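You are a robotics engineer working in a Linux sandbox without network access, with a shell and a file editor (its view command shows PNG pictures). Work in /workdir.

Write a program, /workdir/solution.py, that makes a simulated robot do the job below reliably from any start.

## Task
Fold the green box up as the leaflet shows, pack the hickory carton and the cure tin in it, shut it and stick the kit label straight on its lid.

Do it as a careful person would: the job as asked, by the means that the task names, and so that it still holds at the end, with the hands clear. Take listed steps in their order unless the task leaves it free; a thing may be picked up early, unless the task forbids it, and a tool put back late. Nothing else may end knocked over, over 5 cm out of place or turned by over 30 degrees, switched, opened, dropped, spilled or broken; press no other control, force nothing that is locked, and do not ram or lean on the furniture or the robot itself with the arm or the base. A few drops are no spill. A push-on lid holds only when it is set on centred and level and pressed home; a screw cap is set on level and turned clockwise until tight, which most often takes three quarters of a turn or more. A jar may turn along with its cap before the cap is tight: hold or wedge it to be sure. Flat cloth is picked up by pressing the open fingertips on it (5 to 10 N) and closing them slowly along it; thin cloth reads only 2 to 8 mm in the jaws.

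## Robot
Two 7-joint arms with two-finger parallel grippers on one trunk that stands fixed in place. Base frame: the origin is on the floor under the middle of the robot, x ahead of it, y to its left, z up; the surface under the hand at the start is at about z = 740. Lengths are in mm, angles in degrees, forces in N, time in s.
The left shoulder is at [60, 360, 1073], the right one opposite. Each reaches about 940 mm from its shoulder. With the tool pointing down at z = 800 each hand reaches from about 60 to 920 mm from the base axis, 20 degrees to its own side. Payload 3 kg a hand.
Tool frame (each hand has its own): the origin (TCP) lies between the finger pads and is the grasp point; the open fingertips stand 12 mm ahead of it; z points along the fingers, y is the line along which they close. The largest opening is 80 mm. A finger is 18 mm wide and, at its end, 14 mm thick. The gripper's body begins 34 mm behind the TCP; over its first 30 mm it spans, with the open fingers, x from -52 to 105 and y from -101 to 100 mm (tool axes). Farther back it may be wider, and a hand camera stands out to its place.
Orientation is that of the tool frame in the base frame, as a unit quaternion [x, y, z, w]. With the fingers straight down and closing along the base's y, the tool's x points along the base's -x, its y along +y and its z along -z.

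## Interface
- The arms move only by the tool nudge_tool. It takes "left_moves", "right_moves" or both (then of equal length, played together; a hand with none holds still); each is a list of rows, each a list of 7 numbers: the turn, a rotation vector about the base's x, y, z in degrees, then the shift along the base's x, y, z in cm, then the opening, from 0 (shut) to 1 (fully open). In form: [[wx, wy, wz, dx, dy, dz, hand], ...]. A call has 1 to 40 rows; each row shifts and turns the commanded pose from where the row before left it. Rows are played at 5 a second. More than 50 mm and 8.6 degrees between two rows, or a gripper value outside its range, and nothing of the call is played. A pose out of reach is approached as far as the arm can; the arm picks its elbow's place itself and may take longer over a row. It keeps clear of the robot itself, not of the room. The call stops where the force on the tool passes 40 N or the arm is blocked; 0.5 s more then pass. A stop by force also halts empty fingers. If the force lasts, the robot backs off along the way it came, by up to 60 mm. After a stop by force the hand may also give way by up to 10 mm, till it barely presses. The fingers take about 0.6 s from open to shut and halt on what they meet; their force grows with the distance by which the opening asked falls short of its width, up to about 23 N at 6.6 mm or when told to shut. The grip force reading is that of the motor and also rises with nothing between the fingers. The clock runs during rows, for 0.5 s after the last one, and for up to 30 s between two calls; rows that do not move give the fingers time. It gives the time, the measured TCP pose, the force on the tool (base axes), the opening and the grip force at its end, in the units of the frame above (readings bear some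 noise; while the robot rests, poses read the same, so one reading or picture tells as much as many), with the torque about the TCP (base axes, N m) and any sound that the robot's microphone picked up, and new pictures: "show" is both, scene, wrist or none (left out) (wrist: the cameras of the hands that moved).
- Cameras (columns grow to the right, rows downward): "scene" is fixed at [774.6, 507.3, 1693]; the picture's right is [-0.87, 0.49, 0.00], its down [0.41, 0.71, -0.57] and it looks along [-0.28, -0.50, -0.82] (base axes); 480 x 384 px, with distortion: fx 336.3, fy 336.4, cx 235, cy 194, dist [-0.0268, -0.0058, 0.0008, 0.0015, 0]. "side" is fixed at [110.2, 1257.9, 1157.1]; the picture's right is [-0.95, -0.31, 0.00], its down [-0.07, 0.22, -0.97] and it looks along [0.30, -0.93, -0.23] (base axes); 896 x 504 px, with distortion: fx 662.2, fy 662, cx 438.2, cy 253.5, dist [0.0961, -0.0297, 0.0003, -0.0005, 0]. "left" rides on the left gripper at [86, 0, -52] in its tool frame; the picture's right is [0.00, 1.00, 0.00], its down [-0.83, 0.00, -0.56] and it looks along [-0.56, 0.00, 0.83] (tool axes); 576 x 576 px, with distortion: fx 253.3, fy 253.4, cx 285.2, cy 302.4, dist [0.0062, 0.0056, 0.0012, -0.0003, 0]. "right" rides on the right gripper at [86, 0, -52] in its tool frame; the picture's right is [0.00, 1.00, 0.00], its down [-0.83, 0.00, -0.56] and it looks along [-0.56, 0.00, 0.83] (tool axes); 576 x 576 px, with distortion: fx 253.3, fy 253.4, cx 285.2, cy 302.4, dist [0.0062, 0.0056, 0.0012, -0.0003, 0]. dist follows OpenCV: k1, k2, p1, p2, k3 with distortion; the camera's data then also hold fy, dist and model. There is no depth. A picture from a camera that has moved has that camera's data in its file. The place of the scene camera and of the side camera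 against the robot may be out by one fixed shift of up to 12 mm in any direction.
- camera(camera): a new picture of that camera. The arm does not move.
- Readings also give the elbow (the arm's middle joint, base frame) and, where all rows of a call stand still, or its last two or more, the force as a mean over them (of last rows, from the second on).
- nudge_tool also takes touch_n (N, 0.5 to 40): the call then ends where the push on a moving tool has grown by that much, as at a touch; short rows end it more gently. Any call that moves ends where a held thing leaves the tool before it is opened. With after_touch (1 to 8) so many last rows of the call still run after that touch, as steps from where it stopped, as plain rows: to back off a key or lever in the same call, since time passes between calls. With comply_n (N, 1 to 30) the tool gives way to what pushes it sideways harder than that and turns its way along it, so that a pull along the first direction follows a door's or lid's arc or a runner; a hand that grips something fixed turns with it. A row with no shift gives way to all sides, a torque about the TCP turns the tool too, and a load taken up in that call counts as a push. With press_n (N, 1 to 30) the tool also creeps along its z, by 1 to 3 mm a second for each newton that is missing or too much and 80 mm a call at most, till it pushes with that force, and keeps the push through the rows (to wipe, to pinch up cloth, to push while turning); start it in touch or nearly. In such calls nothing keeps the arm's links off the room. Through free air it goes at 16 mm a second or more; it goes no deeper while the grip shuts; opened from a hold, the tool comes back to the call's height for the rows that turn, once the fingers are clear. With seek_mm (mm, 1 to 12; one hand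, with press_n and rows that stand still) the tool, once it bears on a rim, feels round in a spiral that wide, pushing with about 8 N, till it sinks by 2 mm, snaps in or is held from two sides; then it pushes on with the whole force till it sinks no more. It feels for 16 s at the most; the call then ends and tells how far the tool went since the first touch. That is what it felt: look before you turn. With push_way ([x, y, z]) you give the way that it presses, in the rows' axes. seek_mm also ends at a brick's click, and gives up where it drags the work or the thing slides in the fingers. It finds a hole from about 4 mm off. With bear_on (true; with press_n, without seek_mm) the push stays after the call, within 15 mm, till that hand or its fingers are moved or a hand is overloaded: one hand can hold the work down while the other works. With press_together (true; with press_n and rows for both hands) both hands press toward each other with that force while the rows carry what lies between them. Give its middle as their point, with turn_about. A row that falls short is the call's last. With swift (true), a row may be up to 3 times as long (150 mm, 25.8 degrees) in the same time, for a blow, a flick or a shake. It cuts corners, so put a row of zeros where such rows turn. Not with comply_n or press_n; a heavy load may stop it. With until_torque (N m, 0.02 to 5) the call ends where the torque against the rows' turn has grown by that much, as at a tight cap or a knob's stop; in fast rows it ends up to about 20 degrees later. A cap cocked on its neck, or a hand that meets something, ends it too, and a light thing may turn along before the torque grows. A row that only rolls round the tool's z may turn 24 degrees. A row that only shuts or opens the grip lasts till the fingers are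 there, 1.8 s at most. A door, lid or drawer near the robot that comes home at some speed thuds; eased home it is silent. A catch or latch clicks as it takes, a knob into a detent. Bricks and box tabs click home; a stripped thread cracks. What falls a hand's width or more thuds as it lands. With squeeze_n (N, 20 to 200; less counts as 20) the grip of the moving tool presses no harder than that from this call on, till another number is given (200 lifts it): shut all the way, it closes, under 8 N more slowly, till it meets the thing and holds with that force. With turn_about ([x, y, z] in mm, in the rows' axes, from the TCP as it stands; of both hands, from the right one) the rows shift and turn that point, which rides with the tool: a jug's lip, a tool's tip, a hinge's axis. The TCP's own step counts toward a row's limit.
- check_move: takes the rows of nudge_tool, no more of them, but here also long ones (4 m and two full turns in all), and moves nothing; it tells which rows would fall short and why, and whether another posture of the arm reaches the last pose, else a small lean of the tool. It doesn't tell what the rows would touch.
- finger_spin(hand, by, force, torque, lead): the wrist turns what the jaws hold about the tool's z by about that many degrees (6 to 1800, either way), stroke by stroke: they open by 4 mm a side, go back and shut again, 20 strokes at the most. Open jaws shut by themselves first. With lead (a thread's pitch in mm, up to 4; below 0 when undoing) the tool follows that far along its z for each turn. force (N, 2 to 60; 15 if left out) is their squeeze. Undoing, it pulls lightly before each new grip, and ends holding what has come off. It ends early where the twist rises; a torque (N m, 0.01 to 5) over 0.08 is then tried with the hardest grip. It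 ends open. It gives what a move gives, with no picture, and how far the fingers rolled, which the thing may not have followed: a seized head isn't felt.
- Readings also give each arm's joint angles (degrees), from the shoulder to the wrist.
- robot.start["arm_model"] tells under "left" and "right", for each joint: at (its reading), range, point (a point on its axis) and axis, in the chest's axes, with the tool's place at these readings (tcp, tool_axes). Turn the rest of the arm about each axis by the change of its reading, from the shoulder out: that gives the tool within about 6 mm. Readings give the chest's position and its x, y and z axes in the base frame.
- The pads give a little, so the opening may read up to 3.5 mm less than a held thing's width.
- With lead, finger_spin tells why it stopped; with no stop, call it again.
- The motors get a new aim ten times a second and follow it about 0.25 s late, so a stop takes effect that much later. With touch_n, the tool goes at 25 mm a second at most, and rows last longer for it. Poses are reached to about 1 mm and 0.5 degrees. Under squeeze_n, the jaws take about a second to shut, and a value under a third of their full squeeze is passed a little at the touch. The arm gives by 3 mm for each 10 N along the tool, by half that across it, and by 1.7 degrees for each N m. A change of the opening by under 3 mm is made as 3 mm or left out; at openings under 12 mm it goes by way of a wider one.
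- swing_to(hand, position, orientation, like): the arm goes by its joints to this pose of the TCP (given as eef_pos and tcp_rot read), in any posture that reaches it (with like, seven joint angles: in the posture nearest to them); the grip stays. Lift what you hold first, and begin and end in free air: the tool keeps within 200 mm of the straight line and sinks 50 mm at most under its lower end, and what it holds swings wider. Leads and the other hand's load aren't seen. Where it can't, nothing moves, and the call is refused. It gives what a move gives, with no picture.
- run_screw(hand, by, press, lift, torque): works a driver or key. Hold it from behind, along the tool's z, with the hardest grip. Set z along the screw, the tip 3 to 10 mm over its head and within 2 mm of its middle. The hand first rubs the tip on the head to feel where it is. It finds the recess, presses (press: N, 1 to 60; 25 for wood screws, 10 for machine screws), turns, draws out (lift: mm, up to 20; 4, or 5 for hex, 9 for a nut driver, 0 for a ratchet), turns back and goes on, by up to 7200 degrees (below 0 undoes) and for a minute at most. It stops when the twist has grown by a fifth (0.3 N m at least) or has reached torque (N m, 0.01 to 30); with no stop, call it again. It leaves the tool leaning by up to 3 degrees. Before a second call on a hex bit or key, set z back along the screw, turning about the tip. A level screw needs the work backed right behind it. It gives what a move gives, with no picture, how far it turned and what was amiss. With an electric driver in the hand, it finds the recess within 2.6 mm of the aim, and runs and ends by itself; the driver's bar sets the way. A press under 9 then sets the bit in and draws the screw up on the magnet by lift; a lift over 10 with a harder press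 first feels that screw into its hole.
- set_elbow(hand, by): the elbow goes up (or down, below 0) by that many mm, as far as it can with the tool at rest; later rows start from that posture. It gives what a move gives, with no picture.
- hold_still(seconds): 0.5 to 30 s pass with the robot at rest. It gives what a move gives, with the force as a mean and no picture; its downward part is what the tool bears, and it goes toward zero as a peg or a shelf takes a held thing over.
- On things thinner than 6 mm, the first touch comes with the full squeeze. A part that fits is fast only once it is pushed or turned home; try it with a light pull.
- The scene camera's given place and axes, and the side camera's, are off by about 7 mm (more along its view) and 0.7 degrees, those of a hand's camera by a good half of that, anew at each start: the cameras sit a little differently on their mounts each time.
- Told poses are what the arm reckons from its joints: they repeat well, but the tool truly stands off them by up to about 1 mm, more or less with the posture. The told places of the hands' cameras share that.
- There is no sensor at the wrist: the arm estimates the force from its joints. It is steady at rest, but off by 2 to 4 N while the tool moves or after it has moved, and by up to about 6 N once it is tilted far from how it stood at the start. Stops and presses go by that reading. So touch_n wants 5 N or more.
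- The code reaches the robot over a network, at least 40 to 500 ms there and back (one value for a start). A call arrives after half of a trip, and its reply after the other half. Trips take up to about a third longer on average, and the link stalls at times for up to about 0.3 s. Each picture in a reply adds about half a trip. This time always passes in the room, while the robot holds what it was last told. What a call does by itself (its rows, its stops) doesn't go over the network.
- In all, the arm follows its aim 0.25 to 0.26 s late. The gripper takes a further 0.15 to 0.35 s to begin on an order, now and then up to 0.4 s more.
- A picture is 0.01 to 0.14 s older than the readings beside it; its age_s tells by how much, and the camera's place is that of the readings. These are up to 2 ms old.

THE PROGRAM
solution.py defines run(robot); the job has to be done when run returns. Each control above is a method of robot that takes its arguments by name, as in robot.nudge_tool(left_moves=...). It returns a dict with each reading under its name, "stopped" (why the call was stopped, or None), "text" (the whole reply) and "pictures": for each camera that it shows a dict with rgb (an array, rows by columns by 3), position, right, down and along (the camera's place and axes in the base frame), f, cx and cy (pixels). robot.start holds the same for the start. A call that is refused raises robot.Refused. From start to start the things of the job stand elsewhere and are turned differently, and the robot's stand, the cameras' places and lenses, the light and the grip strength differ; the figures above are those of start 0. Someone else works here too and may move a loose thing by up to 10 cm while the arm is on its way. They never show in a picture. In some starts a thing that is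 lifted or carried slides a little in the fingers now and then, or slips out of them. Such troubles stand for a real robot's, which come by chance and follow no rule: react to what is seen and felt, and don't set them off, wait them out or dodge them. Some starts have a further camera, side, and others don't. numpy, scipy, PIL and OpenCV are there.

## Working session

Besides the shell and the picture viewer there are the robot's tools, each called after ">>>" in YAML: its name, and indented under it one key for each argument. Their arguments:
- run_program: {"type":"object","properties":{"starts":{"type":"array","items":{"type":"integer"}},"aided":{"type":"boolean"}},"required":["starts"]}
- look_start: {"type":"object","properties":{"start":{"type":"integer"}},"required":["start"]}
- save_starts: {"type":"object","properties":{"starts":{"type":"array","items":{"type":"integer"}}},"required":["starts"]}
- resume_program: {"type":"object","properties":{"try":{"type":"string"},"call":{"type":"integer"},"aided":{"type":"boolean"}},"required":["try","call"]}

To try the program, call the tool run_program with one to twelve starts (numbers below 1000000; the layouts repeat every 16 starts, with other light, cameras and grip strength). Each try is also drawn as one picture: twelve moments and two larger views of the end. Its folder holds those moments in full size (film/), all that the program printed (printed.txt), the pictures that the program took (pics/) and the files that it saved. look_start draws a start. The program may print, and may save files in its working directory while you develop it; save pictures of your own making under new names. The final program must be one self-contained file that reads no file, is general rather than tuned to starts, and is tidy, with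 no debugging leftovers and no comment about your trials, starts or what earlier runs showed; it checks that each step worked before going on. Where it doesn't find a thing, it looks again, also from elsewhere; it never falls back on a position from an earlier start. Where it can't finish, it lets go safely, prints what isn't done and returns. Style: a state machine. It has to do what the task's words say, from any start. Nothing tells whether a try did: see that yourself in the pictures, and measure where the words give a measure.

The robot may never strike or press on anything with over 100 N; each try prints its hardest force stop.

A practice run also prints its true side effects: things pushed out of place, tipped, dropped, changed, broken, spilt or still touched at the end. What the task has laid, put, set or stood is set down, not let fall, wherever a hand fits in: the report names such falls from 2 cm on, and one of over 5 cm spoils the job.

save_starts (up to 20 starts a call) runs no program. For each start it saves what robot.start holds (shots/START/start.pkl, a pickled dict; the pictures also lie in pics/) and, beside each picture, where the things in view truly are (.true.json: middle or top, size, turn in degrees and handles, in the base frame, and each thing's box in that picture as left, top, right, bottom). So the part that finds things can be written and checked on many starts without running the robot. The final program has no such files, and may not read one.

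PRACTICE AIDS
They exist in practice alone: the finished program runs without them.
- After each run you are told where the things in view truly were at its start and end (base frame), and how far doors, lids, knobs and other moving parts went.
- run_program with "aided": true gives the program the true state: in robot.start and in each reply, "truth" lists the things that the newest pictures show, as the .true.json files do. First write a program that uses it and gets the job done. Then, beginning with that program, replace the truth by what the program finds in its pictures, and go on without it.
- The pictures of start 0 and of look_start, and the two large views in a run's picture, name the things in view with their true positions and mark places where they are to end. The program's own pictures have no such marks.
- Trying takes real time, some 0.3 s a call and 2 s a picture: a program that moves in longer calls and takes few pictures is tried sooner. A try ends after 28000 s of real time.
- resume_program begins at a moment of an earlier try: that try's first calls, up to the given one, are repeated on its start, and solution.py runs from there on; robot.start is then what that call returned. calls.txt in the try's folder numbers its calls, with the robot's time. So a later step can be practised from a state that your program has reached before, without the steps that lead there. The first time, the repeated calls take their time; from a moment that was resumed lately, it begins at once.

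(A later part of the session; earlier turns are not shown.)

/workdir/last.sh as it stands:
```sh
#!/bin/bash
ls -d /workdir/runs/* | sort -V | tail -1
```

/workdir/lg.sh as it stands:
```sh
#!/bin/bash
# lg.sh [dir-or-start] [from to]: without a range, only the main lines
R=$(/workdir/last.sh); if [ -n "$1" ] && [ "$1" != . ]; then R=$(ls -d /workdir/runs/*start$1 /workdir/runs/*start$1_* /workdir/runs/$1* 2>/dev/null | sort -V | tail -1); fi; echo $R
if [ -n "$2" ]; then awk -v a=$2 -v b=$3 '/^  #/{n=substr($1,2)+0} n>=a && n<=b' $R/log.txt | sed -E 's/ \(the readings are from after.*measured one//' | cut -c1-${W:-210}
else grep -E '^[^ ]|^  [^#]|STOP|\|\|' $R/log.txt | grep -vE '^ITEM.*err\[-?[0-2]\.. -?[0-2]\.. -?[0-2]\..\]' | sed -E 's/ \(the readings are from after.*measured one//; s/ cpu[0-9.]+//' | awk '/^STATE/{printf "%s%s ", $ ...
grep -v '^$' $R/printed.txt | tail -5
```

```bash
cd /workdir; cat dev/dbg.py dev/dry.py dev/stub.py dev/kin.py dev/off.py dev/x2.py dev/mont.py
```

```text
# ================================================================ DEBUG LAYER
import os as _os, pickle as _pk, sys as _sys, time as _time, base64 as _b64, zlib as _zl, traceback as _tb
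np.set_printoptions(precision=1, suppress=True, linewidth=250, formatter={'float': lambda x: '%.0f' % x})
_log = open('log.txt', 'w')
def print(*a):
    _log.write(' '.join(str(x) for x in a)+'\n'); _log.flush()
_NAMES = {'front': 'front wall', 'back': 'back wall', 'lid': 'lid', 'tuck': 'tuck flap', 'outer': 'outer wall', 'rim': 'wall top', 'inner': 'inner wall', 'front ear': 'front ear', 'back ear': 'back ear', 'wing': 'lid wing'}
_SH = {'front': 'F', 'back': 'B', 'lid': 'lid', 'tuck': 'tk', 'outer': 'O', 'rim': 'T', 'inner': 'I', 'front ear': 'fe', 'back ear': 'be', 'wing': 'w'}
def _tn(c): return 'green box '+(_NAMES[c] if isinstance(c, str) else HAND[c[1]]+' '+_NAMES[c[0]])
def _sh(c): return _SH[c] if isinstance(c, str) else HAND[c[1]][0].upper()+_SH[c[0]]
class _D: n = 0; job = None; truth = {}; fresh = {}; looks = 0; reading = None
def _where():
    f = _sys._getframe(2); out = []
    while f and f.f_code.co_name != 'run':
        if f.f_code.co_name not in ('both', 'one', 'sided', 'press', 'call', '<lambda>', '<dictcomp>') and not f.f_code.co_name.startswith('_'): out.append('%s:%d' % (f.f_code.co_name, f.f_lineno))
        f = f.f_back
    return out[0] if out else ''
class _Spy:
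    def __init__(s, robot): s.r = robot; s.start = robot.start; s.Refused = robot.Refused
    def __getattr__(s, name):
        def call(**kw):
            _D.n += 1; r = getattr(s.r, name)(**kw)
            if name != 'nudge_tool':
                print('  #%d %s %s' % (_D.n, name, r['text'][:150].replace('\n', ' / ') if name == 'check_move' else (np.array(kw['like']), np.array(r[kw['hand']+'_joint angles'])) if name == 'swing_to' else '')); return r
            _D.fresh = {t['name']: t for t in r.get('truth') or []}; _D.truth.update(_D.fresh); a = _D.job.arms; old = a.reading; a.reading = _D.reading = r
            t = '  #%d %s t=%.0f' % (_D.n, _where(), r['time_s'])
            for side in SIDES:
                if HAND[side]+'_moves' in kw: t += ' | %s%s F%s g%.1f' % (HAND[side][0], np.array2string(a.at(side).tip, formatter={'float': lambda x: '%.1f' % x}), a.force(side), a.gap(side))
            a.reading = old
            if r['stopped']: t += ' TOUCH' if 'as much as was asked' in r['stopped'] else ' STOP: '+str(r['stopped'])[:200]
            extra = [l for l in r['text'].split('\n') if not l.startswith(('left_', 'right_', 'time_s', 'chest', 'left joints', 'right joints', 'stops so far')) and l.strip() and l != r['stopped']]
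            if 'out of reach' in r['text'] or 'blocked' in r['text'] or any(r[h+'_joint angles'][5] < 18 or r[h+'_joint angles'][3] > 160 or abs(r[h+'_joint angles'][2]) > 75 for h in ('left', 'right') if h+'_moves' in kw): t += ' J%s%s' % (np.array(r['left_joint angles']), np.array(r['right_joint angles']))
            if extra: t += ' || '+' / '.join(extra)[:250]
            b = _D.fresh.get('green box')
            if b:
                t += ' ## '+' '.join('%s=%.0f' % (_sh(c), _D.fresh[_tn(c)]['now']) for c in SLOT if _tn(c) in _D.fresh and 1.5 < abs(_D.fresh[_tn(c)]['now']) and not (abs(_D.fresh[_tn(c)]['now']-90) < 1.5 and c[0] in ('outer', 'rim', 'inner', 'front ear', 'back ear')))
                t += ' box%s y%.0f' % (local(a.frame, vec(*b['centre']))[:2], wrap(b['yaw']-a.frame[2])) + (' tilt%d' % b['tilt'] if b['tilt'] else '')
            print(t); return r
        return call
def _pack_reading(r):
    r = {k: v for k, v in r.items() if k != 'arm_model'}
    r['pictures'] = {k: dict(p, rgb=cv2.imencode('.png', np.asarray(p['rgb']))[1]) for k, p in r['pictures'].items()}
    return r
_follow = follow_box
def follow_box(box, views, worked=(), **kw):
    prior = box.state.copy(); t0 = _time.process_time(); q = _follow(box, views, worked, **kw); T = _D.fresh; _D.looks += 1
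    _pk.dump(dict(reading=_pack_reading(_D.reading), prior=prior, worked=list(worked), mounts=_D.job.mounts, result=box.state.copy(), truth=dict(_D.truth), kw=kw), open('look%03d.pkl' % _D.n, 'wb'))
    t = 'LOOK #%d q=%.2f %s cpu%.1f' % (_D.n, q, box.pose, _time.process_time()-t0)
    if 'green box' in T: t += ' err[%.1f %.1f %.1f]' % (*(box.pose[:2]-T['green box']['centre'][:2]), wrap(box.pose[2]-T['green box']['yaw']))
    for c in SLOT:
        tr = T.get(_tn(c), {}).get('now')
        if (abs(box[c]) > 3 or abs(tr or 0) > 3) and not (abs(box[c]-90) < 4 and abs((tr or 90)-90) < 4 and not isinstance(c, str)): t += ' %s=%.0f' % (_sh(c), box[c])+('(%.0f)' % tr if tr is not None and abs(tr-box[c]) > 3 else '')
    print(t)
    if CHEAT and 'green box' in T:
        for c in SLOT:
            if _tn(c) in T and abs(T[_tn(c)]['now']-box[c]) > 6: box[c] = T[_tn(c)]['now']
        if np.linalg.norm(box.pose[:2]-T['green box']['centre'][:2]) > 4: box.state[:3] = (*T['green box']['centre'][:2], T['green box']['yaw'])
        return 1
    return q
_find_item = find_item
def find_item(item, views, *a, **k):
    lie = _find_item(item, views, *a, **k); T = _D.truth.get(item.name)
    print('ITEM', item.name, lie and (lie.pose, lie.size[2]), T and lie and 'err[%.1f %.1f %.1f]' % (*(lie.pose[:2]-T['centre'][:2]), wrap(lie.pose[2]-T['yaw'], 180))); return lie
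def _save_job(job, name):
    d = {k: v for k, v in job.__dict__.items() if k not in ('arms', 'views')}
    d['box'] = job.box and job.box.state; d['label'] = job.label and job.label.state; d['room'] = job.room and np.clip(job.room.distance, -60, 120).round().astype(np.int8)
    d['lies'] = {i.name: l and tuple(l) for i, l in job.lies.items()}; d['packed'] = [i.name for i in job.packed]; d['asked'] = job.arms.asked_gap; d['state'] = name; d['n'] = _D.n
    open('state%03d.bin' % _D.n, 'wb').write(_b64.b64encode(_zl.compress(_pk.dumps(d))))
def _load_job(job, blob):
    d = _pk.loads(_zl.decompress(_b64.b64decode(blob))); N = {i.name: i for i in ITEMS}
    job.arms.asked_gap = d.pop('asked'); name = d.pop('state'); _D.n = d.pop('n'); job.__dict__.update(d); job.fresh = False
    job.box = Box(d['box']); job.label = Label(d['label'][:3], d['label'][3]); job.room = Room.__new__(Room); job.room.distance = d['room'].astype(float)
    job.lies = {N[k]: Lie(*l) for k, l in d['lies'].items()}; job.packed = {N[k] for k in d['packed']}
    return getattr(job, FIRST or name)
class _End(BaseException): pass
def _wrap_state(name):
    f = getattr(Job, name)
    def g(self):
        if name == STOP_AT: raise _End
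        _save_job(self, name); print('STATE %s #%d t=%.0f' % (name, _D.n, self.arms.reading['time_s']))
        try: return f(self)
        except Trouble as e:
            print('TROUBLE', name, e); _D.troubles = getattr(_D, 'troubles', 0)+1
            if _D.troubles > MAX_TROUBLE: raise _End
            raise
    g.__name__ = name; g.__doc__ = f.__doc__; setattr(Job, name, g)
for _n, _f in list(vars(Job).items()):
    if callable(_f) and (_f.__doc__ or 'A')[0].islower() and not _n.startswith('_'): _wrap_state(_n)
def run(robot):
    job = _D.job = Job(_Spy(robot))
    try: job.run(_load_job(job, BLOB) if BLOB else None)
    except _End: print('END')
    except Exception: print(_tb.format_exc())
    print('FINISHED #%d t=%.0f' % (_D.n, job.arms.reading['time_s']))
"""dry run: ideal robot, vision replaced by what the job expects; checks hand clearances"""
import sys, os, pickle, numpy as np, types
sys.path.insert(0, '/workdir/dev'); from stub import Stub
os.chdir('/workdir/tmp'); G = {}
exec(compile(''.join(open('/workdir/src/'+f).read() for f in sorted(os.listdir('/workdir/src'))), 'sol', 'exec'), G); globals().update(G)
k = int(sys.argv[1]); rs = pickle.load(open('/workdir/runs/078_start%d/survey.pkl' % k, 'rb')); r = Stub(k); job = Job(r); shots = iter(rs[1:])
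real_snap = Job.snap
def snap(self, paths):
    self.arms.both({s: p+[STILL]*2 for s, p in paths.items()}, step=45, angle=8.4)
    x = next(shots, None)
    return [View(Arms(types.SimpleNamespace(start=x)), s, self.mounts[s]) for s in paths] if x else []
Job.snap = snap
fi, fe = find_item, fit_edges
G['follow_box'] = lambda *a, **k: 1
G['find_item'] = lambda item, views, *a, **k: fi(item, views, *a, **k) if views else job.lies[item]
G['fit_edges'] = lambda s, views, *a, **k: fe(s, views, *a, **k) if views else 1
def hook(s, l, rr, kw):
    f = sys._getframe(); names = []
    while f: names.append(f.f_code.co_name); f = f.f_back
    if 'pick' in names: s.r['stopped'] = None; s.r['left_finger_gap'] += 4.5*(s.r['left_finger_gap'] < 70)
    for h, m in (('left', l), ('right', rr)):
        if m and 'seat_side_wall' in names and m[-1][6] == 0: s.r[h+'_eef_pos'][2] = 740+12+22
        if m and 'pinch' in names: s.r[h+'_finger_gap'] = 3
import kin
NEAR = {}; Q = {}
def segd(a, b, c, d):
    t = np.linspace(0, 1, 12)[:, None]; return np.linalg.norm((a+t*(b-a))[:, None]-(c+t*(d-c))[None], axis=-1).min()
def rowhook(old, l, rr):
    f = sys._getframe(2)
    while f.f_code.co_name in ('both', 'one', 'sided', 'press', 'snap', 'nudge_tool'): f = f.f_back
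    name = f.f_code.co_name + ('<' + f.f_back.f_code.co_name if f.f_code.co_name in ('hold_down', 'pinch', 'unpinch', 'look', 'pinch_front_wall', 'hold_by_tuck', 'pinch_side_wall', 'carry_box', 'press_on_lid') else '')
    P = {h: [np.array(old[h+'_eef_pos']), Rotation.from_quat(old[h+'_tcp_rot']), old[h+'_finger_gap']] for h in ('left', 'right')}
    for i in range(len(l or rr)):
        for h, m in (('left', l), ('right', rr)):
            if m: P[h] = [P[h][0]+10*np.array(m[i][3:6]), Rotation.from_rotvec(m[i][:3], degrees=True)*P[h][1], 80*m[i][6]]
        T = [(p+R.apply([0, 0, 12]), R, g) for p, R, g in P.values()]
        w = np.linalg.norm(T[0][0]-T[0][1].apply([0, 0, 219])-T[1][0]+T[1][1].apply([0, 0, 219])); e = NEAR.setdefault(name, [999, 999, 999, 99, '', 999])
        e[0] = min(e[0], w)
        if IK:
            for h, m in (('left', l), ('right', rr)):
                if m or h not in Q:
                    Q[h] = kin.track(h, P[h][0], P[h][1], Q[h][0] if h in Q else np.array(r.start[h+'_joint angles'])); mar = Q[h][2].min()-Q[h][1]
                    if mar < e[3]: e[3] = mar; e[4] = '%s j%d' % (h[0], Q[h][2].argmin()+1)+(str(Q[h][0].round()) if mar < 5 else '')
                    if name.startswith('look<') and i == len(m)-1:
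                        for _ in range(30):
                            q = Q[h][0].copy(); d = np.clip(J3[h]-q[2], -3, 3); q[2] += d; q[0] -= d; Q[h] = kin.track(h, P[h][0], P[h][1], q, 8)
            e[2] = min(e[2], kin.bodydist(T[0], Q['right'][3]), kin.bodydist(T[1], Q['left'][3])); e[5] = min(e[5], Q['left'][3][:3, 2].min()-740, Q['right'][3][:3, 2].min()-740)
        if np.linalg.norm(T[0][0]-T[1][0]) < 260 and i % 2 == 0: e[1] = min(e[1], kin.handhand(*T)[0])
IK = 'ik' in sys.argv; J3 = dict(left=float(os.environ.get('JL', 0)), right=float(os.environ.get('JR', 0)))
if 'near' in sys.argv: r.rowhook = rowhook
Stub.hook = None; r.hook = hook
for n, f in list(vars(Job).items()):
    if callable(f) and (f.__doc__ or 'A')[0].islower() and not n.startswith('_'):
        def g(self, f=f, n=n):
            print(n, r.n, '%.0f' % r.r['time_s'], self.box and self.box.pose.round(), [l.pose.round() for l in self.lies.values()] if n == 'clear_table' else '', end=' | ' if 'v' not in sys.argv else '\n') if 'near' not in sys.argv else 0; return f(self)
        g.__name__ = n; g.__doc__ = f.__doc__; setattr(Job, n, g)
job.run(); print('\ncalls', r.n, 'rows', r.rows, 'time', r.r['time_s'])
for n, e in NEAR.items():
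    if e[1] < 15 or e[2] < 125 or e[3] < 10: print('%-30s hands %3.0f arm %3.0f joint %.0f %s z%.0f' % (n, *e[1:]))
"""ideal kinematic robot for dry runs"""
import numpy as np, pickle, copy
from scipy.spatial.transform import Rotation as Rot
class Stub:
    class Refused(Exception): pass
    def __init__(s, k=13):
        s.start = pickle.load(open('/workdir/shots/%d/start.pkl' % k, 'rb')); s.r = dict(s.start); s.r.update(stopped=None, text=''); s.n = 0; s.rows = 0; s.hook = None
    def nudge_tool(s, left_moves=None, right_moves=None, show=None, **kw):
        old = s.r; s.n += 1; s.r = r = dict(s.r); r['stopped'] = None
        if left_moves and right_moves: assert len(left_moves) == len(right_moves)
        for h, mv in (('left', left_moves), ('right', right_moves)):
            if not mv: continue
            assert 1 <= len(mv) <= 40
            for w in mv:
                assert all(type(x) is float for x in w) and 0 <= w[6] <= 1 and np.linalg.norm(w[:3]) <= 8.6 and np.linalg.norm(w[3:6]) <= 5, w
                r[h+'_eef_pos'] = list(np.array(r[h+'_eef_pos'])+10*np.array(w[3:6]))
                r[h+'_tcp_rot'] = list((Rot.from_rotvec(w[:3], degrees=True)*Rot.from_quat(r[h+'_tcp_rot'])).as_quat()); r[h+'_finger_gap'] = 80*w[6]
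        if getattr(s, 'rowhook', None): s.rowhook(old, left_moves, right_moves)
        s.rows += len(left_moves or right_moves); r['time_s'] += 0.5+0.2*len(left_moves or right_moves)
        if 'touch_n' in kw: r['stopped'] = 'as much as was asked'
        if s.hook: s.hook(s, left_moves, right_moves, kw)
        return r
    def swing_to(s, **kw): return s.r
    def check_move(s, **kw): return {'text': 'every row is in reach'}
    def camera(s, camera): return {'pictures': {camera: s.start['pictures'][camera]}}
    def hold_still(s, seconds): return s.r
if __name__ == '__main__':
    import runpy, os
    g = runpy.run_path('/workdir/solution.py'); os.chdir('/workdir/tmp'); r = Stub(); g['run'](r); print('dry ok', r.n, r.rows)
"""offline arm + hand + box model"""
import numpy as np, pickle
from scipy.spatial.transform import Rotation as Rot
np.set_printoptions(precision=1, suppress=True, linewidth=200)
A = lambda *a: np.array(a if len(a) > 1 else a[0], float)
unit = lambda v: A(v)/np.linalg.norm(v)
def frame(z, x):
    z = unit(z); x = A(x); x = unit(x - z*(x@z)); return Rot.from_matrix(np.c_[x, np.cross(z, x), z])
def rot(axis, deg): return Rot.from_rotvec(unit(axis)*deg, degrees=True)
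X, Y, Z = np.eye(3)
sind = lambda a: np.sin(np.radians(a)); cosd = lambda a: np.cos(np.radians(a))
M = pickle.load(open('/workdir/shots/13/start.pkl','rb'))['arm_model']
def rod(a, t):
    K = np.array([[0,-a[2],a[1]],[a[2],0,-a[0]],[-a[1],a[0],0]]); return np.eye(3)+np.sin(t)*K+(1-np.cos(t))*K@K
def fk(h, q):
    m = M[h]; R = np.eye(3); p = np.zeros(3); ax = []; pts = []
    for i in range(7):
        a = unit(m['axis'][i]); o = A(m['point'][i]); ax.append(R@a); pts.append(R@o+p+A(0,0,1073))
        Q = rod(a, np.radians(q[i]-m['at'][i])); p = p+R@(o-Q@o); R = R@Q
    return R@A(m['tcp'])+p+A(0,0,1073), R@A(m['tool_axes']).T, A(ax), A(pts)
def ik(h, p, R, q0=None, n=60):
    m = M[h]; lim = A(m['range']); q = A(m['at'] if q0 is None else q0); mid = lim.mean(1); half = (lim[:,1]-lim[:,0])/2
    for k in range(n):
        t, Q, ax, pts = fk(h, q)
        e = np.r_[(p-t)/300, Rot.from_matrix(R.as_matrix()@Q.T).as_rotvec()]
        J = np.vstack([np.cross(ax, t-pts).T/300, ax.T])
        Ji = J.T@np.linalg.inv(J@J.T+1e-3*np.eye(6))
        g = -((q-mid)/half)**7*0.5; g[2] -= q[2]/400
        dq = Ji@e+(np.eye(7)-np.linalg.pinv(J)@J)@g*(k < n-10)
        dq *= min(1, 0.3/np.abs(dq).max()) if np.abs(dq).max() else 1
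        q = np.clip(q+np.degrees(dq), lim[:,0], lim[:,1])
    t, Q, ax, pts = fk(h, q)
    err = np.linalg.norm(p-t)+5*np.degrees(Rot.from_matrix(R.as_matrix()@Q.T).magnitude())
    mar = np.minimum(q-lim[:,0], lim[:,1]-q); mar[3] = min(q[3]-27, 174-q[3])
    return q, err, mar, pts
def cuboid(x, y, z, s=6):
    g = [np.linspace(a, b, max(2, int((b-a)/s)+1)) for a, b in (x, y, z)]
    P = np.stack(np.meshgrid(*g, indexing='ij'), -1); m = np.zeros(P.shape[:3], bool)
    m[[0,-1]] = 1; m[:,[0,-1]] = 1; m[:,:,[0,-1]] = 1
    return P[m]
def cyl(r, z0, z1):
    return A([[r*np.cos(a), r*np.sin(a), z] for a in np.linspace(0, 2*np.pi, 40) for z in np.arange(z0, z1, 8)])
def hand(gap):
    """point clouds, tool axes from the fingertips' middle"""
    return {'f+': cuboid((-9,9),(gap/2,gap/2+14),(-46,0),4), 'f-': cuboid((-9,9),(-gap/2-14,-gap/2),(-46,0),4),
      'body': cuboid((-31,31),(-101,100),(-112,-46)), 'block': cuboid((-52,-31),(-17,17),(-112,-54)),
      'cam': np.r_[cuboid((80,106),(-14,14),(-80,-50)), cuboid((31,86),(-6,6),(-100,-75))], 'wrist': cyl(50,-290,-112)}
PAN = {'floor': (None, None, None, [(-108,-66.6),(108,-66.6),(108,66.6),(-108,66.6)]),
 'F': ('floor', (0,-66.6), -X, [(-105,-66.6),(105,-66.6),(105,-131.6),(-105,-131.6)]),
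 'B': ('floor', (0,66.6), X, [(-105,66.6),(105,66.6),(105,131.6),(-105,131.6)]),
 'lid': ('B', (0,131.6), X, [(-97,131.6),(97,131.6),(97,261),(-97,261)]),
 'tuck': ('lid', (0,261), X, [(-95,261),(95,261),(95,300),(80,320),(-80,320),(-95,300)])}
for s, n in ((-1,'L'),(1,'R')):
    m = lambda P: [(s*u, v) for u, v in P]
    PAN[n+'O'] = ('floor', (s*108.2,0), -s*Y, m([(108.2,-68),(173.3,-68),(173.3,68),(108.2,68)]))
    PAN[n+'T'] = (n+'O', (s*173.3,0), -s*Y, m([(173.3,-66),(180.1,-66),(180.1,66),(173.3,66)]))
    PAN[n+'I'] = (n+'T', (s*180.1,0), -s*Y, m([(180.1,-64),(243,-61),(243,61),(180.1,64)]))
    PAN[n+'Fe'] = ('F', (s*105,0), -s*Y, m([(105,-70),(168,-70),(168,-118),(156,-128),(105,-130)]))
    PAN[n+'Be'] = ('B', (s*105,0), -s*Y, m([(105,70),(168,70),(168,118),(156,128),(105,130)]))
    PAN[n+'w'] = ('lid', (s*97,0), -s*Y, m([(97,133),(120,141),(143,164),(154,190),(154,235),(97,255)]))
def panels(ang):
    T = {}
    for n, (par, o, ax, poly) in PAN.items():
        if par is None: T[n] = (np.eye(3), np.zeros(3)); continue
        R, p = T[par]; o = A(o[0], o[1], 1.5); Q = rod(ax, np.radians(ang.get(n, 0))); T[n] = (R@Q, p+R@(o-Q@o))
    return T
def pdist(P, poly):
    """distance of points (flat frame) from the 3 mm slab"""
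    poly = A(poly); a = poly; b = np.roll(poly, -1, 0); d = b-a; q = P[:,None,:2]-a
    t = np.clip((q*d).sum(-1)/(d*d).sum(-1), 0, 1); e = np.linalg.norm(q-t[...,None]*d, axis=-1).min(1)
    cr = d[:,0]*q[...,1]-d[:,1]*q[...,0]; ins = (cr >= 0).all(1) | (cr <= 0).all(1)
    return np.hypot(np.where(ins, 0, e), P[:,2]-1.5)-1.5
def clear(tip, R, gap, ang, lim=12, skip=()):
    out = []; T = panels(ang)
    for k, C in hand(gap).items():
        P = R.apply(C)+tip
        if P[:,2].min() < lim and k[0] != 'f': out.append('%s-table %.0f' % (k, P[:,2].min()))
        for n, (Q, p) in T.items():
            if k[0] == 'f' and n in skip: continue
            d = pdist((P-p)@Q, PAN[n][3]).min()
            if d < lim: out.append('%s-%s %.0f' % (k, n, d))
    return out
def handhand(a, b):
    from scipy.spatial import cKDTree
    P, Q = [R.apply(np.vstack(list(hand(g).values())))+t for t, R, g in (a, b)]
    return cKDTree(P).query(Q)[0].min(), np.linalg.norm(a[0]-a[1].apply([0,0,219])-b[0]+b[1].apply([0,0,219]))
def reach(h, path, x, y, yaw):
    """worst error and joint margin over a path of (tip, R) in the box frame"""
    B = rot(Z, yaw); q = None; worst = (99, 0); E = 0; zmin = 999
    for w in path:
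        tip, R = w[:2]
        q, err, mar, pts = ik(h, B.apply(tip-R.apply([0,0,12]))+A(x,y,740), B*R, q, 80 if q is None else 25)
        E = max(E, err); worst = min(worst, (mar.min(), mar.argmin()+1)); zmin = min(zmin, pts[4,2]-740)
    return 'err%.0f m%.0f(j%d) wz%.0f' % (E, *worst, zmin)
def track(h, p, R, q, n=4):
    lim = A(M[h]['range']); Rm = R.as_matrix()
    for k in range(n):
        t, Q, ax, pts = fk(h, q)
        e = np.r_[(p-t)/300, Rot.from_matrix(Rm@Q.T).as_rotvec()]
        if np.abs(e).max() < 2e-3: break
        J = np.vstack([np.cross(ax, t-pts).T/300, ax.T])
        dq = J.T@np.linalg.solve(J@J.T+2e-3*np.eye(6), e); q = np.clip(q+np.degrees(dq), lim[:,0], lim[:,1])
    t, Q, ax, pts = fk(h, q); mar = np.minimum(q-lim[:,0], lim[:,1]-q); mar[3] = min(q[3]-27, 174-q[3])
    return q, np.linalg.norm(p-t)+3*np.degrees(Rot.from_matrix(Rm@Q.T).magnitude()), mar, np.vstack([pts[[3, 5, 6]], t-Q[:,2]*45])
def armdist(a, b):
    t = np.linspace(0, 1, 10)[:, None]; P, Q = [np.vstack([c[i]+t*(c[i+1]-c[i]) for i in range(3)]) for c in (a, b)]
    D = np.linalg.norm(P[:,None]-Q[None], axis=-1); i, j = np.unravel_index(D.argmin(), D.shape); return D.min(), i/10, j/10
_BODY = A([(x, y, z) for x in (-31, 31) for y in (-100, -50, 0, 50, 100) for z in (-112, -46)])
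def bodydist(T, c):
    t = np.linspace(0, 1, 12)[:, None]; P = np.vstack([c[i]+t*(c[i+1]-c[i]) for i in range(2)])
    return np.linalg.norm(P[:,None]-(T[1].apply(_BODY)+T[0])[None], axis=-1).min()
"""offline helpers: load the sources, make views from saved readings, overlays"""
import pickle, glob, time, types, sys
exec(''.join(open(f).read() for f in sorted(glob.glob('/workdir/src/*.py'))))
np.set_printoptions(precision=1, suppress=True, linewidth=200)
def views_of(readings, mounts):
    out = []
    for r in readings:
        a = Arms(types.SimpleNamespace(start=r))
        out += [View(a, s, mounts[s]) for s in SIDES if HAND[s] in r['pictures']]
    return out
def truth_of(readings):
    return {t['name']: t for r in readings for t in r.get('truth') or []}
def overlay(v, shape=None, size=480):
    im = np.clip(v.rgb, 0, 255).astype(np.uint8).copy()
    cv2.drawContours(im, cv2.findContours(v.hidden.astype(np.uint8), cv2.RETR_LIST, cv2.CHAIN_APPROX_NONE)[0], -1, (0,0,255), 1)
    if shape is not None:
        ch, n, t, w = find_edges(shape, v, 3); P = shape.rims(v.eye); px = v.project(P[0]); clear = shape.contrast(v, *P)[1]
        for i, tt, ww in zip(ch, t, w):
            ok = np.linalg.norm(px[i]-tt) < 1.5 and ww > 0.1
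            cv2.circle(im, tuple((px[i]*16).astype(int)), 16, ((255,255,0) if clear[i] else (0,255,255)) if ok else (255,0,0), -1, shift=4)
    return cv2.resize(im, (size, size), interpolation=cv2.INTER_AREA)
def save(ims, cols):
    ims = list(ims); ims += [ims[0]*0]*(-len(ims) % cols)
    cv2.imwrite('/workdir/tmp/a.png', np.vstack([np.hstack(ims[i:i+cols]) for i in range(0, len(ims), cols)])[..., ::-1])
def _run(self, state=None):
    arms = self.arms; arms.frame = vec(498.6, 203.6, -90); arms.asked_gap = {LEFT: 0, RIGHT: 42}; _D.n = 146; side = RIGHT
    def settled(z, gap, u=WALL_U): return way((u, ROLL_V, z), FORWARD, gap)
    for w in [astride_wall(112, 34, 0, 42), astride_wall(113, 30, -8, 32), astride_wall(113, 30, -10, 24), astride_wall(113, 30, -10, 19), astride_wall(112, 30, -8, 14), astride_wall(111, 30, -4, 10), settled(28, 10)]:
        arms.sided(side, [w, STILL], step=6, loaded=True, giving=True)
    arms.press(side, 10, rows=6, giving=True)
    arms.press(side, 18, rows=6, giving=True)
    arms.press(side, 25, rows=6, giving=True)
    raise _End
Job.run = _run
import sys, glob
from PIL import Image, ImageDraw
# usage: mont.py cols size files...
cols=int(sys.argv[1]); sz=int(sys.argv[2]); fs=sys.argv[3:]
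ims=[]
for f in fs:
    crop=None
    if '@' in f: f,c=f.split('@'); crop=tuple(map(int,c.split(',')))
    im=Image.open(f).convert('RGB')
    if crop: im=im.crop(crop)
    k=sz/im.size[0]; im=im.resize((sz,int(im.size[1]*k)),Image.LANCZOS)
    ImageDraw.Draw(im).text((3,3),f.split('/')[-1][:-4],fill=(255,255,0)); ims.append(im)
rows=[ims[i:i+cols] for i in range(0,len(ims),cols)]
H=[max(i.size[1] for i in r) for r in rows]
W=Image.new('RGB',(sz*min(cols,len(ims)),sum(H))); y=0
for r,h in zip(rows,H):
    for i,im in enumerate(r): W.paste(im,(i*sz,y))
    y+=h
W.save('/workdir/tmp/a.png')
```

```bash
cd /workdir; ls runs | tail -8; ls runs/104*; ls runs/104*/pics | head -30; ./lg.sh 104 | tail -30
```

```text
097_start13
098_start13
099_start13
100_start13
101_start13
102_start13
103_start13
104_start13
calls.txt
film
film.png
log.txt
look262.pkl
look279.pkl
look299.pkl
look331.pkl
pics
printed.txt
solution.py
state261.bin
state278.bin
state281.bin
state298.bin
state301.bin
state330.bin
317_left.json
317_left.png
317_right.json
317_right.png
335_left.json
335_left.png
335_right.json
335_right.png
356_left.json
356_left.png
356_right.json
356_right.png
360_right.json
360_right.png
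390_left.json
390_left.png
390_right.json
390_right.png
/workdir/runs/104_start13
fold_tuck#261 LOOK #262 q=0.82 [500 205 -90] err[-1.1 -0.1 0.3] F=90 B=90
fold_tuck#278 LOOK #279 q=0.47 [532 50 -90] err[30.6 0.2 0.3] F=58 B=88 lid=-7(-28) tk=119(52) LT=86
shut#281 shut#298 LOOK #299 q=0.92 [500 50 -90] err[-0.4 -0.1 -0.4] F=90 B=90 lid=84(91) tk=90 LT=86
stick_label#301 finish#330 LOOK #331 q=0.91 [501 48 -91] err[-0.4 -0.2 0.1] F=90 B=89 lid=85(92) tk=90 LT=86
FINISHED #333 t=887
```

View /workdir/start0/pics/000_scene.png

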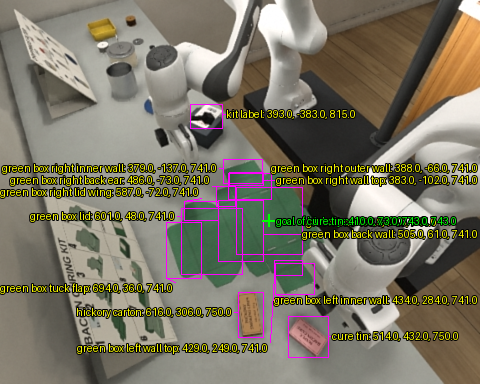

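View /workdir/runs/104_start13/film.png

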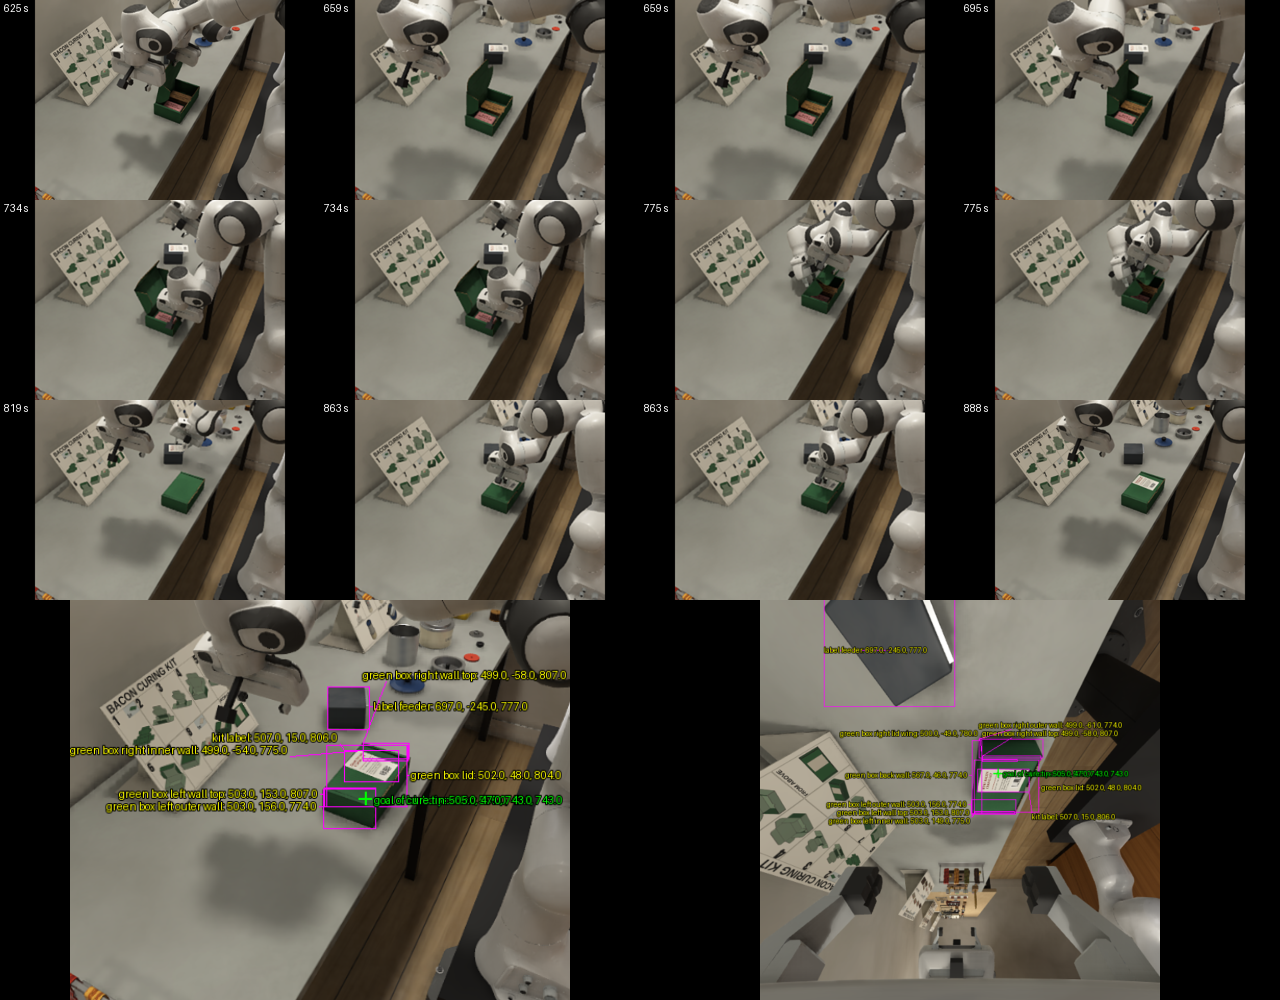

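```bash
cd /workdir; W=260 ./lg.sh 104 278 333
```

```text
/workdir/runs/104_start13
  #278 unpinch:1003 t=744 | l[-194.1 -102.4 132.1] F[2 0 0] g44.6 J[3 -11 17 165 30 25 -98][23 5 10 123 -26 33 -38] ## F=90 lid=-28 tk=52 LT=86 LI=93 Lw=92 Rw=92 box[0 1] y0
STATE fold_tuck #278 t=744
  #279 snap:1415 t=747 | l[-250.5 20.5 359.1] F[3 1 1] g79.6 | r[249.4 19.9 360.2] F[-1 -2 0] g79.6 ## lid=-28 tk=52 LT=86 LI=93 Lw=92 Rw=92 box[0 1] y0
LOOK #279 q=0.47 [532 50 -90] cpu1.5 err[30.6 0.2 0.3] F=58 B=88 lid=-7(-28) tk=119(52) LT=86
  #280 swing_to (array([-28, 10, 28, 132, 22, 66, -100]), array([-11, 1, 10, 112, 21, 68, -99]))
  #281 swing_to (array([-15, 10, 28, 131, 22, 61, -88]), array([5, 2, 5, 111, 22, 64, -89]))
STATE shut #281 t=753
  #282 shut_lid:1293 t=755 | r[329.9 58.8 200.3] F[-1 0 0] g79.6 ## lid=-28 tk=52 LT=86 Lw=92 Rw=92 box[0 0] y0
  #283 shut_lid:1294 t=759 | l[0.0 174.6 228.0] F[2 0 1] g69.6 ## B=91 lid=-28 tk=52 LT=86 LI=93 Lw=92 Rw=92 box[0 0] y0
  #284 drive:1285 t=760 | l[-0.3 162.1 225.1] F[1 3 2] g69.6 ## B=91 lid=-28 tk=52 LT=86 LI=93 Lw=92 Rw=92 box[0 0] y0
  #285 drive:1285 t=764 | l[-0.5 79.6 223.2] F[1 2 2] g69.6 ## B=91 lid=-5 tk=64 LT=86 LI=93 Lw=92 Rw=92 box[0 0] y0
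  #286 drive:1285 t=767 | l[-0.2 44.6 198.0] F[1 2 6] g69.6 ## F=90 B=91 lid=7 tk=80 LT=86 LI=93 Lw=92 Rw=92 box[0 0] y0
  #287 drive:1285 t=770 | l[0.3 1.2 168.9] F[2 0 5] g69.8 ## F=90 B=91 lid=30 tk=89 LT=86 LI=93 Lw=92 Rw=92 box[1 -0] y0
  #288 shut_lid:1299 t=775 | r[19.2 74.9 42.4] F[-2 -3 -1] g79.6 ## B=91 lid=29 tk=90 LI=93 Lw=92 Rw=92 box[1 -0] y0
  #289 drive:1285 t=777 | l[0.2 -15.8 150.2] F[1 1 6] g56.4 ## F=90 B=91 lid=38 tk=96 LT=86 Lw=92 Rw=92 box[1 -0] y0
  #290 drive:1285 t=780 | l[-0.1 -25.0 124.1] F[2 -3 6] g39.6 J[20 12 14 140 -53 17 -7][-5 64 46 83 -11 66 -151] ## F=90 B=91 lid=48 tk=115 LT=86 Lw=92 Rw=92 box[0 0] y0
  #291 drive:1285 t=781 | l[-0.1 -31.8 108.7] F[-0 -1 7] g41.2 J[25 14 9 140 -73 16 12][-5 64 46 83 -11 66 -151] ## F=90 B=91 lid=57 tk=115 LT=86 Lw=92 Rw=92 box[0 1] y0
  #292 drive:1285 t=783 | l[0.2 -33.7 93.1] F[2 1 5] g44.0 J[27 16 7 138 -86 17 25][-5 64 46 83 -11 66 -151] ## F=90 B=91 lid=65 tk=116 LT=86 Lw=92 Rw=92 box[0 1] y0
  #293 drive:1285 t=785 | l[0.1 -35.4 80.4] F[1 -2 5] g51.2 J[28 18 7 137 -90 17 30][-5 64 46 83 -11 66 -151] ## F=90 B=91 lid=72 tk=110 LT=86 Lw=92 Rw=92 box[0 1] y0
  #294 shut_lid:1305 t=787 | l[-0.4 -47.7 74.4] F[2 3 5] g70.2 J[26 18 8 139 -82 16 22][-6 64 46 83 -11 66 -151] ## F=89 B=91 lid=74 tk=101 LT=86 Lw=92 Rw=92 box[-0 -1] y0
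  #295 shut_lid:1306 t=788 | l[0.3 -53.9 63.3] F[3 2 3] g69.6 J[16 20 18 140 -51 16 -9][-6 64 46 83 -11 66 -151] ## F=89 B=91 lid=87 tk=92 LT=86 Lw=92 Rw=92 box[-0 -1] y0
  #296 shut_lid:1307 t=793 | r[260.0 58.9 219.3] F[-0 -0 0] g79.6 ## F=89 lid=87 tk=92 LT=86 LI=93 Lw=92 Rw=92 box[-0 -1] y0
  #297 shut_lid:1308 t=796 | l[0.1 -52.5 56.8] F[-1 -0 11] g70.0 J[18 21 16 139 -54 16 -6][-32 5 49 131 -4 46 -116] ## F=89 lid=91 tk=88 LT=86 LI=93 Lw=92 Rw=92 box[-0 -1] y0
  #298 shut_lid:1309 t=799 | l[-60.3 -74.9 196.1] F[3 1 1] g69.6 ## F=89 B=91 lid=91 tk=88 LT=86 LI=93 Lw=92 box[-0 -1] y0
STATE shut #298 t=799
  #299 snap:1415 t=802 | l[-250.1 19.6 359.5] F[1 0 1] g79.6 | r[250.0 20.3 359.9] F[-1 -1 -0] g79.6 ## lid=91 LT=86 LI=93 Lw=92 Rw=92 box[-0 -1] y0
LOOK #299 q=0.92 [500 50 -90] cpu0.4 err[-0.4 -0.1 -0.4] F=90 B=90 lid=84(91) tk=90 LT=86
  #300 swing_to (array([-29, 10, 28, 131, 25, 68, -102]), array([-10, 1, 10, 112, 21, 68, -98]))
  #301 swing_to (array([-20, 10, 28, 129, 35, 68, -97]), array([-10, 3, 20, 111, 21, 64, -88]))
STATE stick_label #301 t=807
  #302 check_move every row is in reach
  #303 snap:1415 t=809 | r[-0.3 -19.1 230.0] F[-1 -0 -1] g79.6 ## B=91 LT=86 Lw=92 Rw=92 box[-350 -18] y-27
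  #304 face_label:1735 t=812 | r[-0.7 -85.2 130.7] F[-2 -0 2] g55.6 J[-10 1 10 112 21 68 -98][-26 16 34 144 20 -0 -131] ## B=91 lid=91 LT=86 Lw=92 Rw=92 box[-351 -18] y-27
  #305 peel_label:1324 t=816 | r[0.7 -28.2 69.6] F[-0 0 2] g55.6 J[-10 1 10 112 21 68 -98][-11 30 21 132 16 -4 -128] ## B=91 lid=91 tk=88 LT=86 Rw=92 box[-351 -18] y-27
  #306 peel_label:1325 t=819 | r[0.7 -12.1 88.0] F[-1 2 1] g55.6 J[-10 1 10 112 21 68 -98][-8 28 18 130 15 -1 -126] ## B=91 lid=91 LT=86 Lw=92 Rw=92 box[-351 -18] y-27
  #307 peel_label:1326 t=821 | r[-0.3 -33.5 84.8] F[-2 7 15] g3.2 J[-10 1 10 112 21 68 -98][-14 28 24 134 15 -5 -127] ## B=91 lid=91 tk=88 LT=86 Rw=92 box[-351 -18] y-27
  #308 peel_label:1327 t=823 | r[0.2 -37.6 90.0] F[1 3 4] g0.4 J[-10 1 10 112 21 68 -98][-10 26 19 134 15 -1 -126] ## B=91 lid=91 LT=86 Lw=92 Rw=92 box[-351 -18] y-27
  #309 peel_label:1328 t=826 | r[-0.8 -11.2 138.6] F[-1 0 2] g0.4 J[-10 1 10 112 21 68 -98][-8 21 18 130 17 6 -125] ## B=91 lid=91 LT=86 Lw=92 Rw=92 box[-351 -18] y-27
  #310 peel_label:1329 t=829 | r[0.4 -0.3 200.0] F[-1 1 2] g0.4 J[-10 1 10 112 21 68 -98][-6 14 16 129 15 14 -122] ## B=91 lid=91 LT=86 Lw=92 Rw=92 box[-351 -18] y-27
  #311 stick_label:1707 t=834 | r[19.5 0.9 190.4] F[-2 1 3] g0.4 J[-10 1 10 112 21 68 -98][120 40 -73 139 -6 2 -24] ## F=89 B=91 lid=91 tk=88 LT=86 LI=93 Lw=92 Rw=92 box[-0 0] y0
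  #312 lay_label:1351 t=835 | r[19.4 1.1 151.2] F[-1 1 4] g0.4 J[-10 1 10 112 21 68 -98][114 44 -67 138 -5 -3 -21] ## F=89 B=91 lid=91 tk=88 LT=86 LI=93 Lw=92 Rw=92 box[-0 0] y0
  #313 lay_label:1352 t=837 | r[17.7 0.1 139.9] F[-1 1 3] g0.4 J[-10 1 10 112 21 68 -98][113 46 -65 138 -4 -3 -20] ## F=89 B=91 lid=91 tk=88 LT=86 LI=93 Lw=92 Rw=92 box[-0 0] y0
  #314 lay_label:1353 t=842 | r[19.5 -25.6 85.9] F[-0 1 2] g0.4 J[-10 1 10 112 21 68 -98][113 52 -60 139 -1 -8 -15] ## F=89 B=91 lid=91 tk=88 LT=86 LI=93 Lw=92 Rw=92 box[-0 0] y0
  #315 lay_label:1354 t=844 | l[-170.7 59.4 149.5] F[1 3 -0] g0.0 ## F=89 B=91 lid=91 tk=88 LT=86 LI=93 Lw=92 Rw=92 box[-0 0] y-1
  #316 press_on_lid:1335 t=847 | l[10.8 45.6 82.0] F[-28 5 18] g0.0 ## F=89 B=91 lid=91 tk=88 LT=86 Lw=92 Rw=92 box[3 0] y-1
  #317 press_on_lid:1336 t=848 | l[10.4 46.4 80.5] F[1 2 2] g0.0 TOUCH ## F=89 B=91 lid=91 tk=89 LT=86 Lw=91 Rw=92 box[2 0] y-1
  #318 press_on_lid:1338 t=850 | l[10.9 45.9 74.1] F[2 1 3] g0.0 ## F=89 B=91 lid=91 tk=89 LT=86 Lw=91 Rw=92 box[2 0] y-1
  #319 lay_label:1356 t=852 | r[33.9 -23.0 80.9] F[-0 5 6] g19.2 J[12 38 20 103 0 59 -65][112 52 -59 141 0 -12 -13] ## F=89 B=91 lid=91 tk=89 LT=86 Lw=91 Rw=92 box[3 0] y-1
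  #320 lay_label:1357 t=857 | r[18.3 -77.0 85.9] F[-1 2 2] g20.4 J[12 38 20 103 0 59 -65][123 52 -62 144 1 -6 -12] ## F=89 B=91 lid=91 tk=88 LT=86 Lw=91 Rw=92 box[2 1] y-1
  #321 lay_label:1358 t=860 | r[230.3 -60.2 219.8] F[-1 0 1] g20.4 J[12 38 20 103 0 59 -65][153 22 -126 149 25 47 -83] ## F=89 B=91 lid=91 tk=88 LT=86 Lw=91 Rw=92 box[2 1] y-1
  #322 lay_label:1359 t=861 | l[10.9 45.4 88.8] F[2 1 -0] g0.0 ## F=89 B=91 lid=91 tk=88 LT=86 Lw=91 Rw=92 box[2 1] y-1
  #323 press_on_lid:1335 t=863 | l[19.8 2.2 75.7] F[2 1 2] g0.0 ## F=89 B=91 lid=91 tk=88 LT=86 LI=93 Lw=91 Rw=92 box[2 1] y-1
  #324 press_on_lid:1336 t=865 | l[19.3 2.0 66.8] F[2 2 3] g0.0 TOUCH ## F=89 B=90 lid=92 tk=88 LT=86 LI=93 Lw=91 Rw=92 box[2 1] y-1
  #325 press_on_lid:1338 t=867 | l[19.2 2.7 66.5] F[2 -1 11] g0.0 ## F=89 B=90 lid=92 tk=88 LT=86 LI=93 Lw=91 Rw=92 box[2 1] y-1
  #326 press_on_lid:1340 t=868 | l[18.7 1.8 81.1] F[1 1 1] g0.0 ## F=89 B=90 lid=92 tk=88 LT=86 LI=93 Lw=91 Rw=92 box[2 1] y-1
  #327 press_on_lid:1335 t=871 | l[20.0 -35.6 75.5] F[0 0 2] g0.0 ## F=89 B=90 lid=92 tk=88 LT=86 LI=93 Lw=91 Rw=92 box[2 1] y-1
  #328 press_on_lid:1336 t=873 | l[19.1 -36.6 65.6] F[-1 1 4] g0.0 TOUCH ## F=89 B=91 lid=92 tk=88 LT=86 LI=93 Lw=91 Rw=92 box[2 1] y-1
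  #329 press_on_lid:1338 t=874 | l[19.1 -36.5 65.3] F[-2 -1 10] g0.0 ## F=89 B=91 lid=92 tk=88 LT=86 LI=93 Lw=91 Rw=92 box[2 1] y-1
  #330 press_on_lid:1340 t=876 | l[18.7 -35.8 81.5] F[-0 1 -0] g0.0 ## F=89 B=91 lid=92 tk=88 LT=86 LI=93 Lw=91 Rw=92 box[2 1] y-1
STATE finish #330 t=876
  #331 snap:1415 t=880 | l[-249.0 19.7 360.4] F[1 -0 0] g80.0 | r[250.0 19.6 360.3] F[-1 -0 1] g80.0 J[7 -17 -6 132 20 66 -98][137 24 -130 129 40 70 -102] ## lid=92 LT=86 LI=93 Lw=91 Rw=92 box[2 1] y-1
LOOK #331 q=0.91 [501 48 -91] cpu0.2 err[-0.4 -0.2 0.1] F=90 B=89 lid=85(92) tk=90 LT=86
  #332 swing_to (array([-28, 10, 28, 132, 20, 66, -98]), array([-3, 1, 3, 112, 21, 68, -99]))
  #333 swing_to (array([-22, 10, 28, 129, 40, 71, -102]), array([6, 2, 4, 112, 22, 64, -89]))
FINISHED #333 t=887
```

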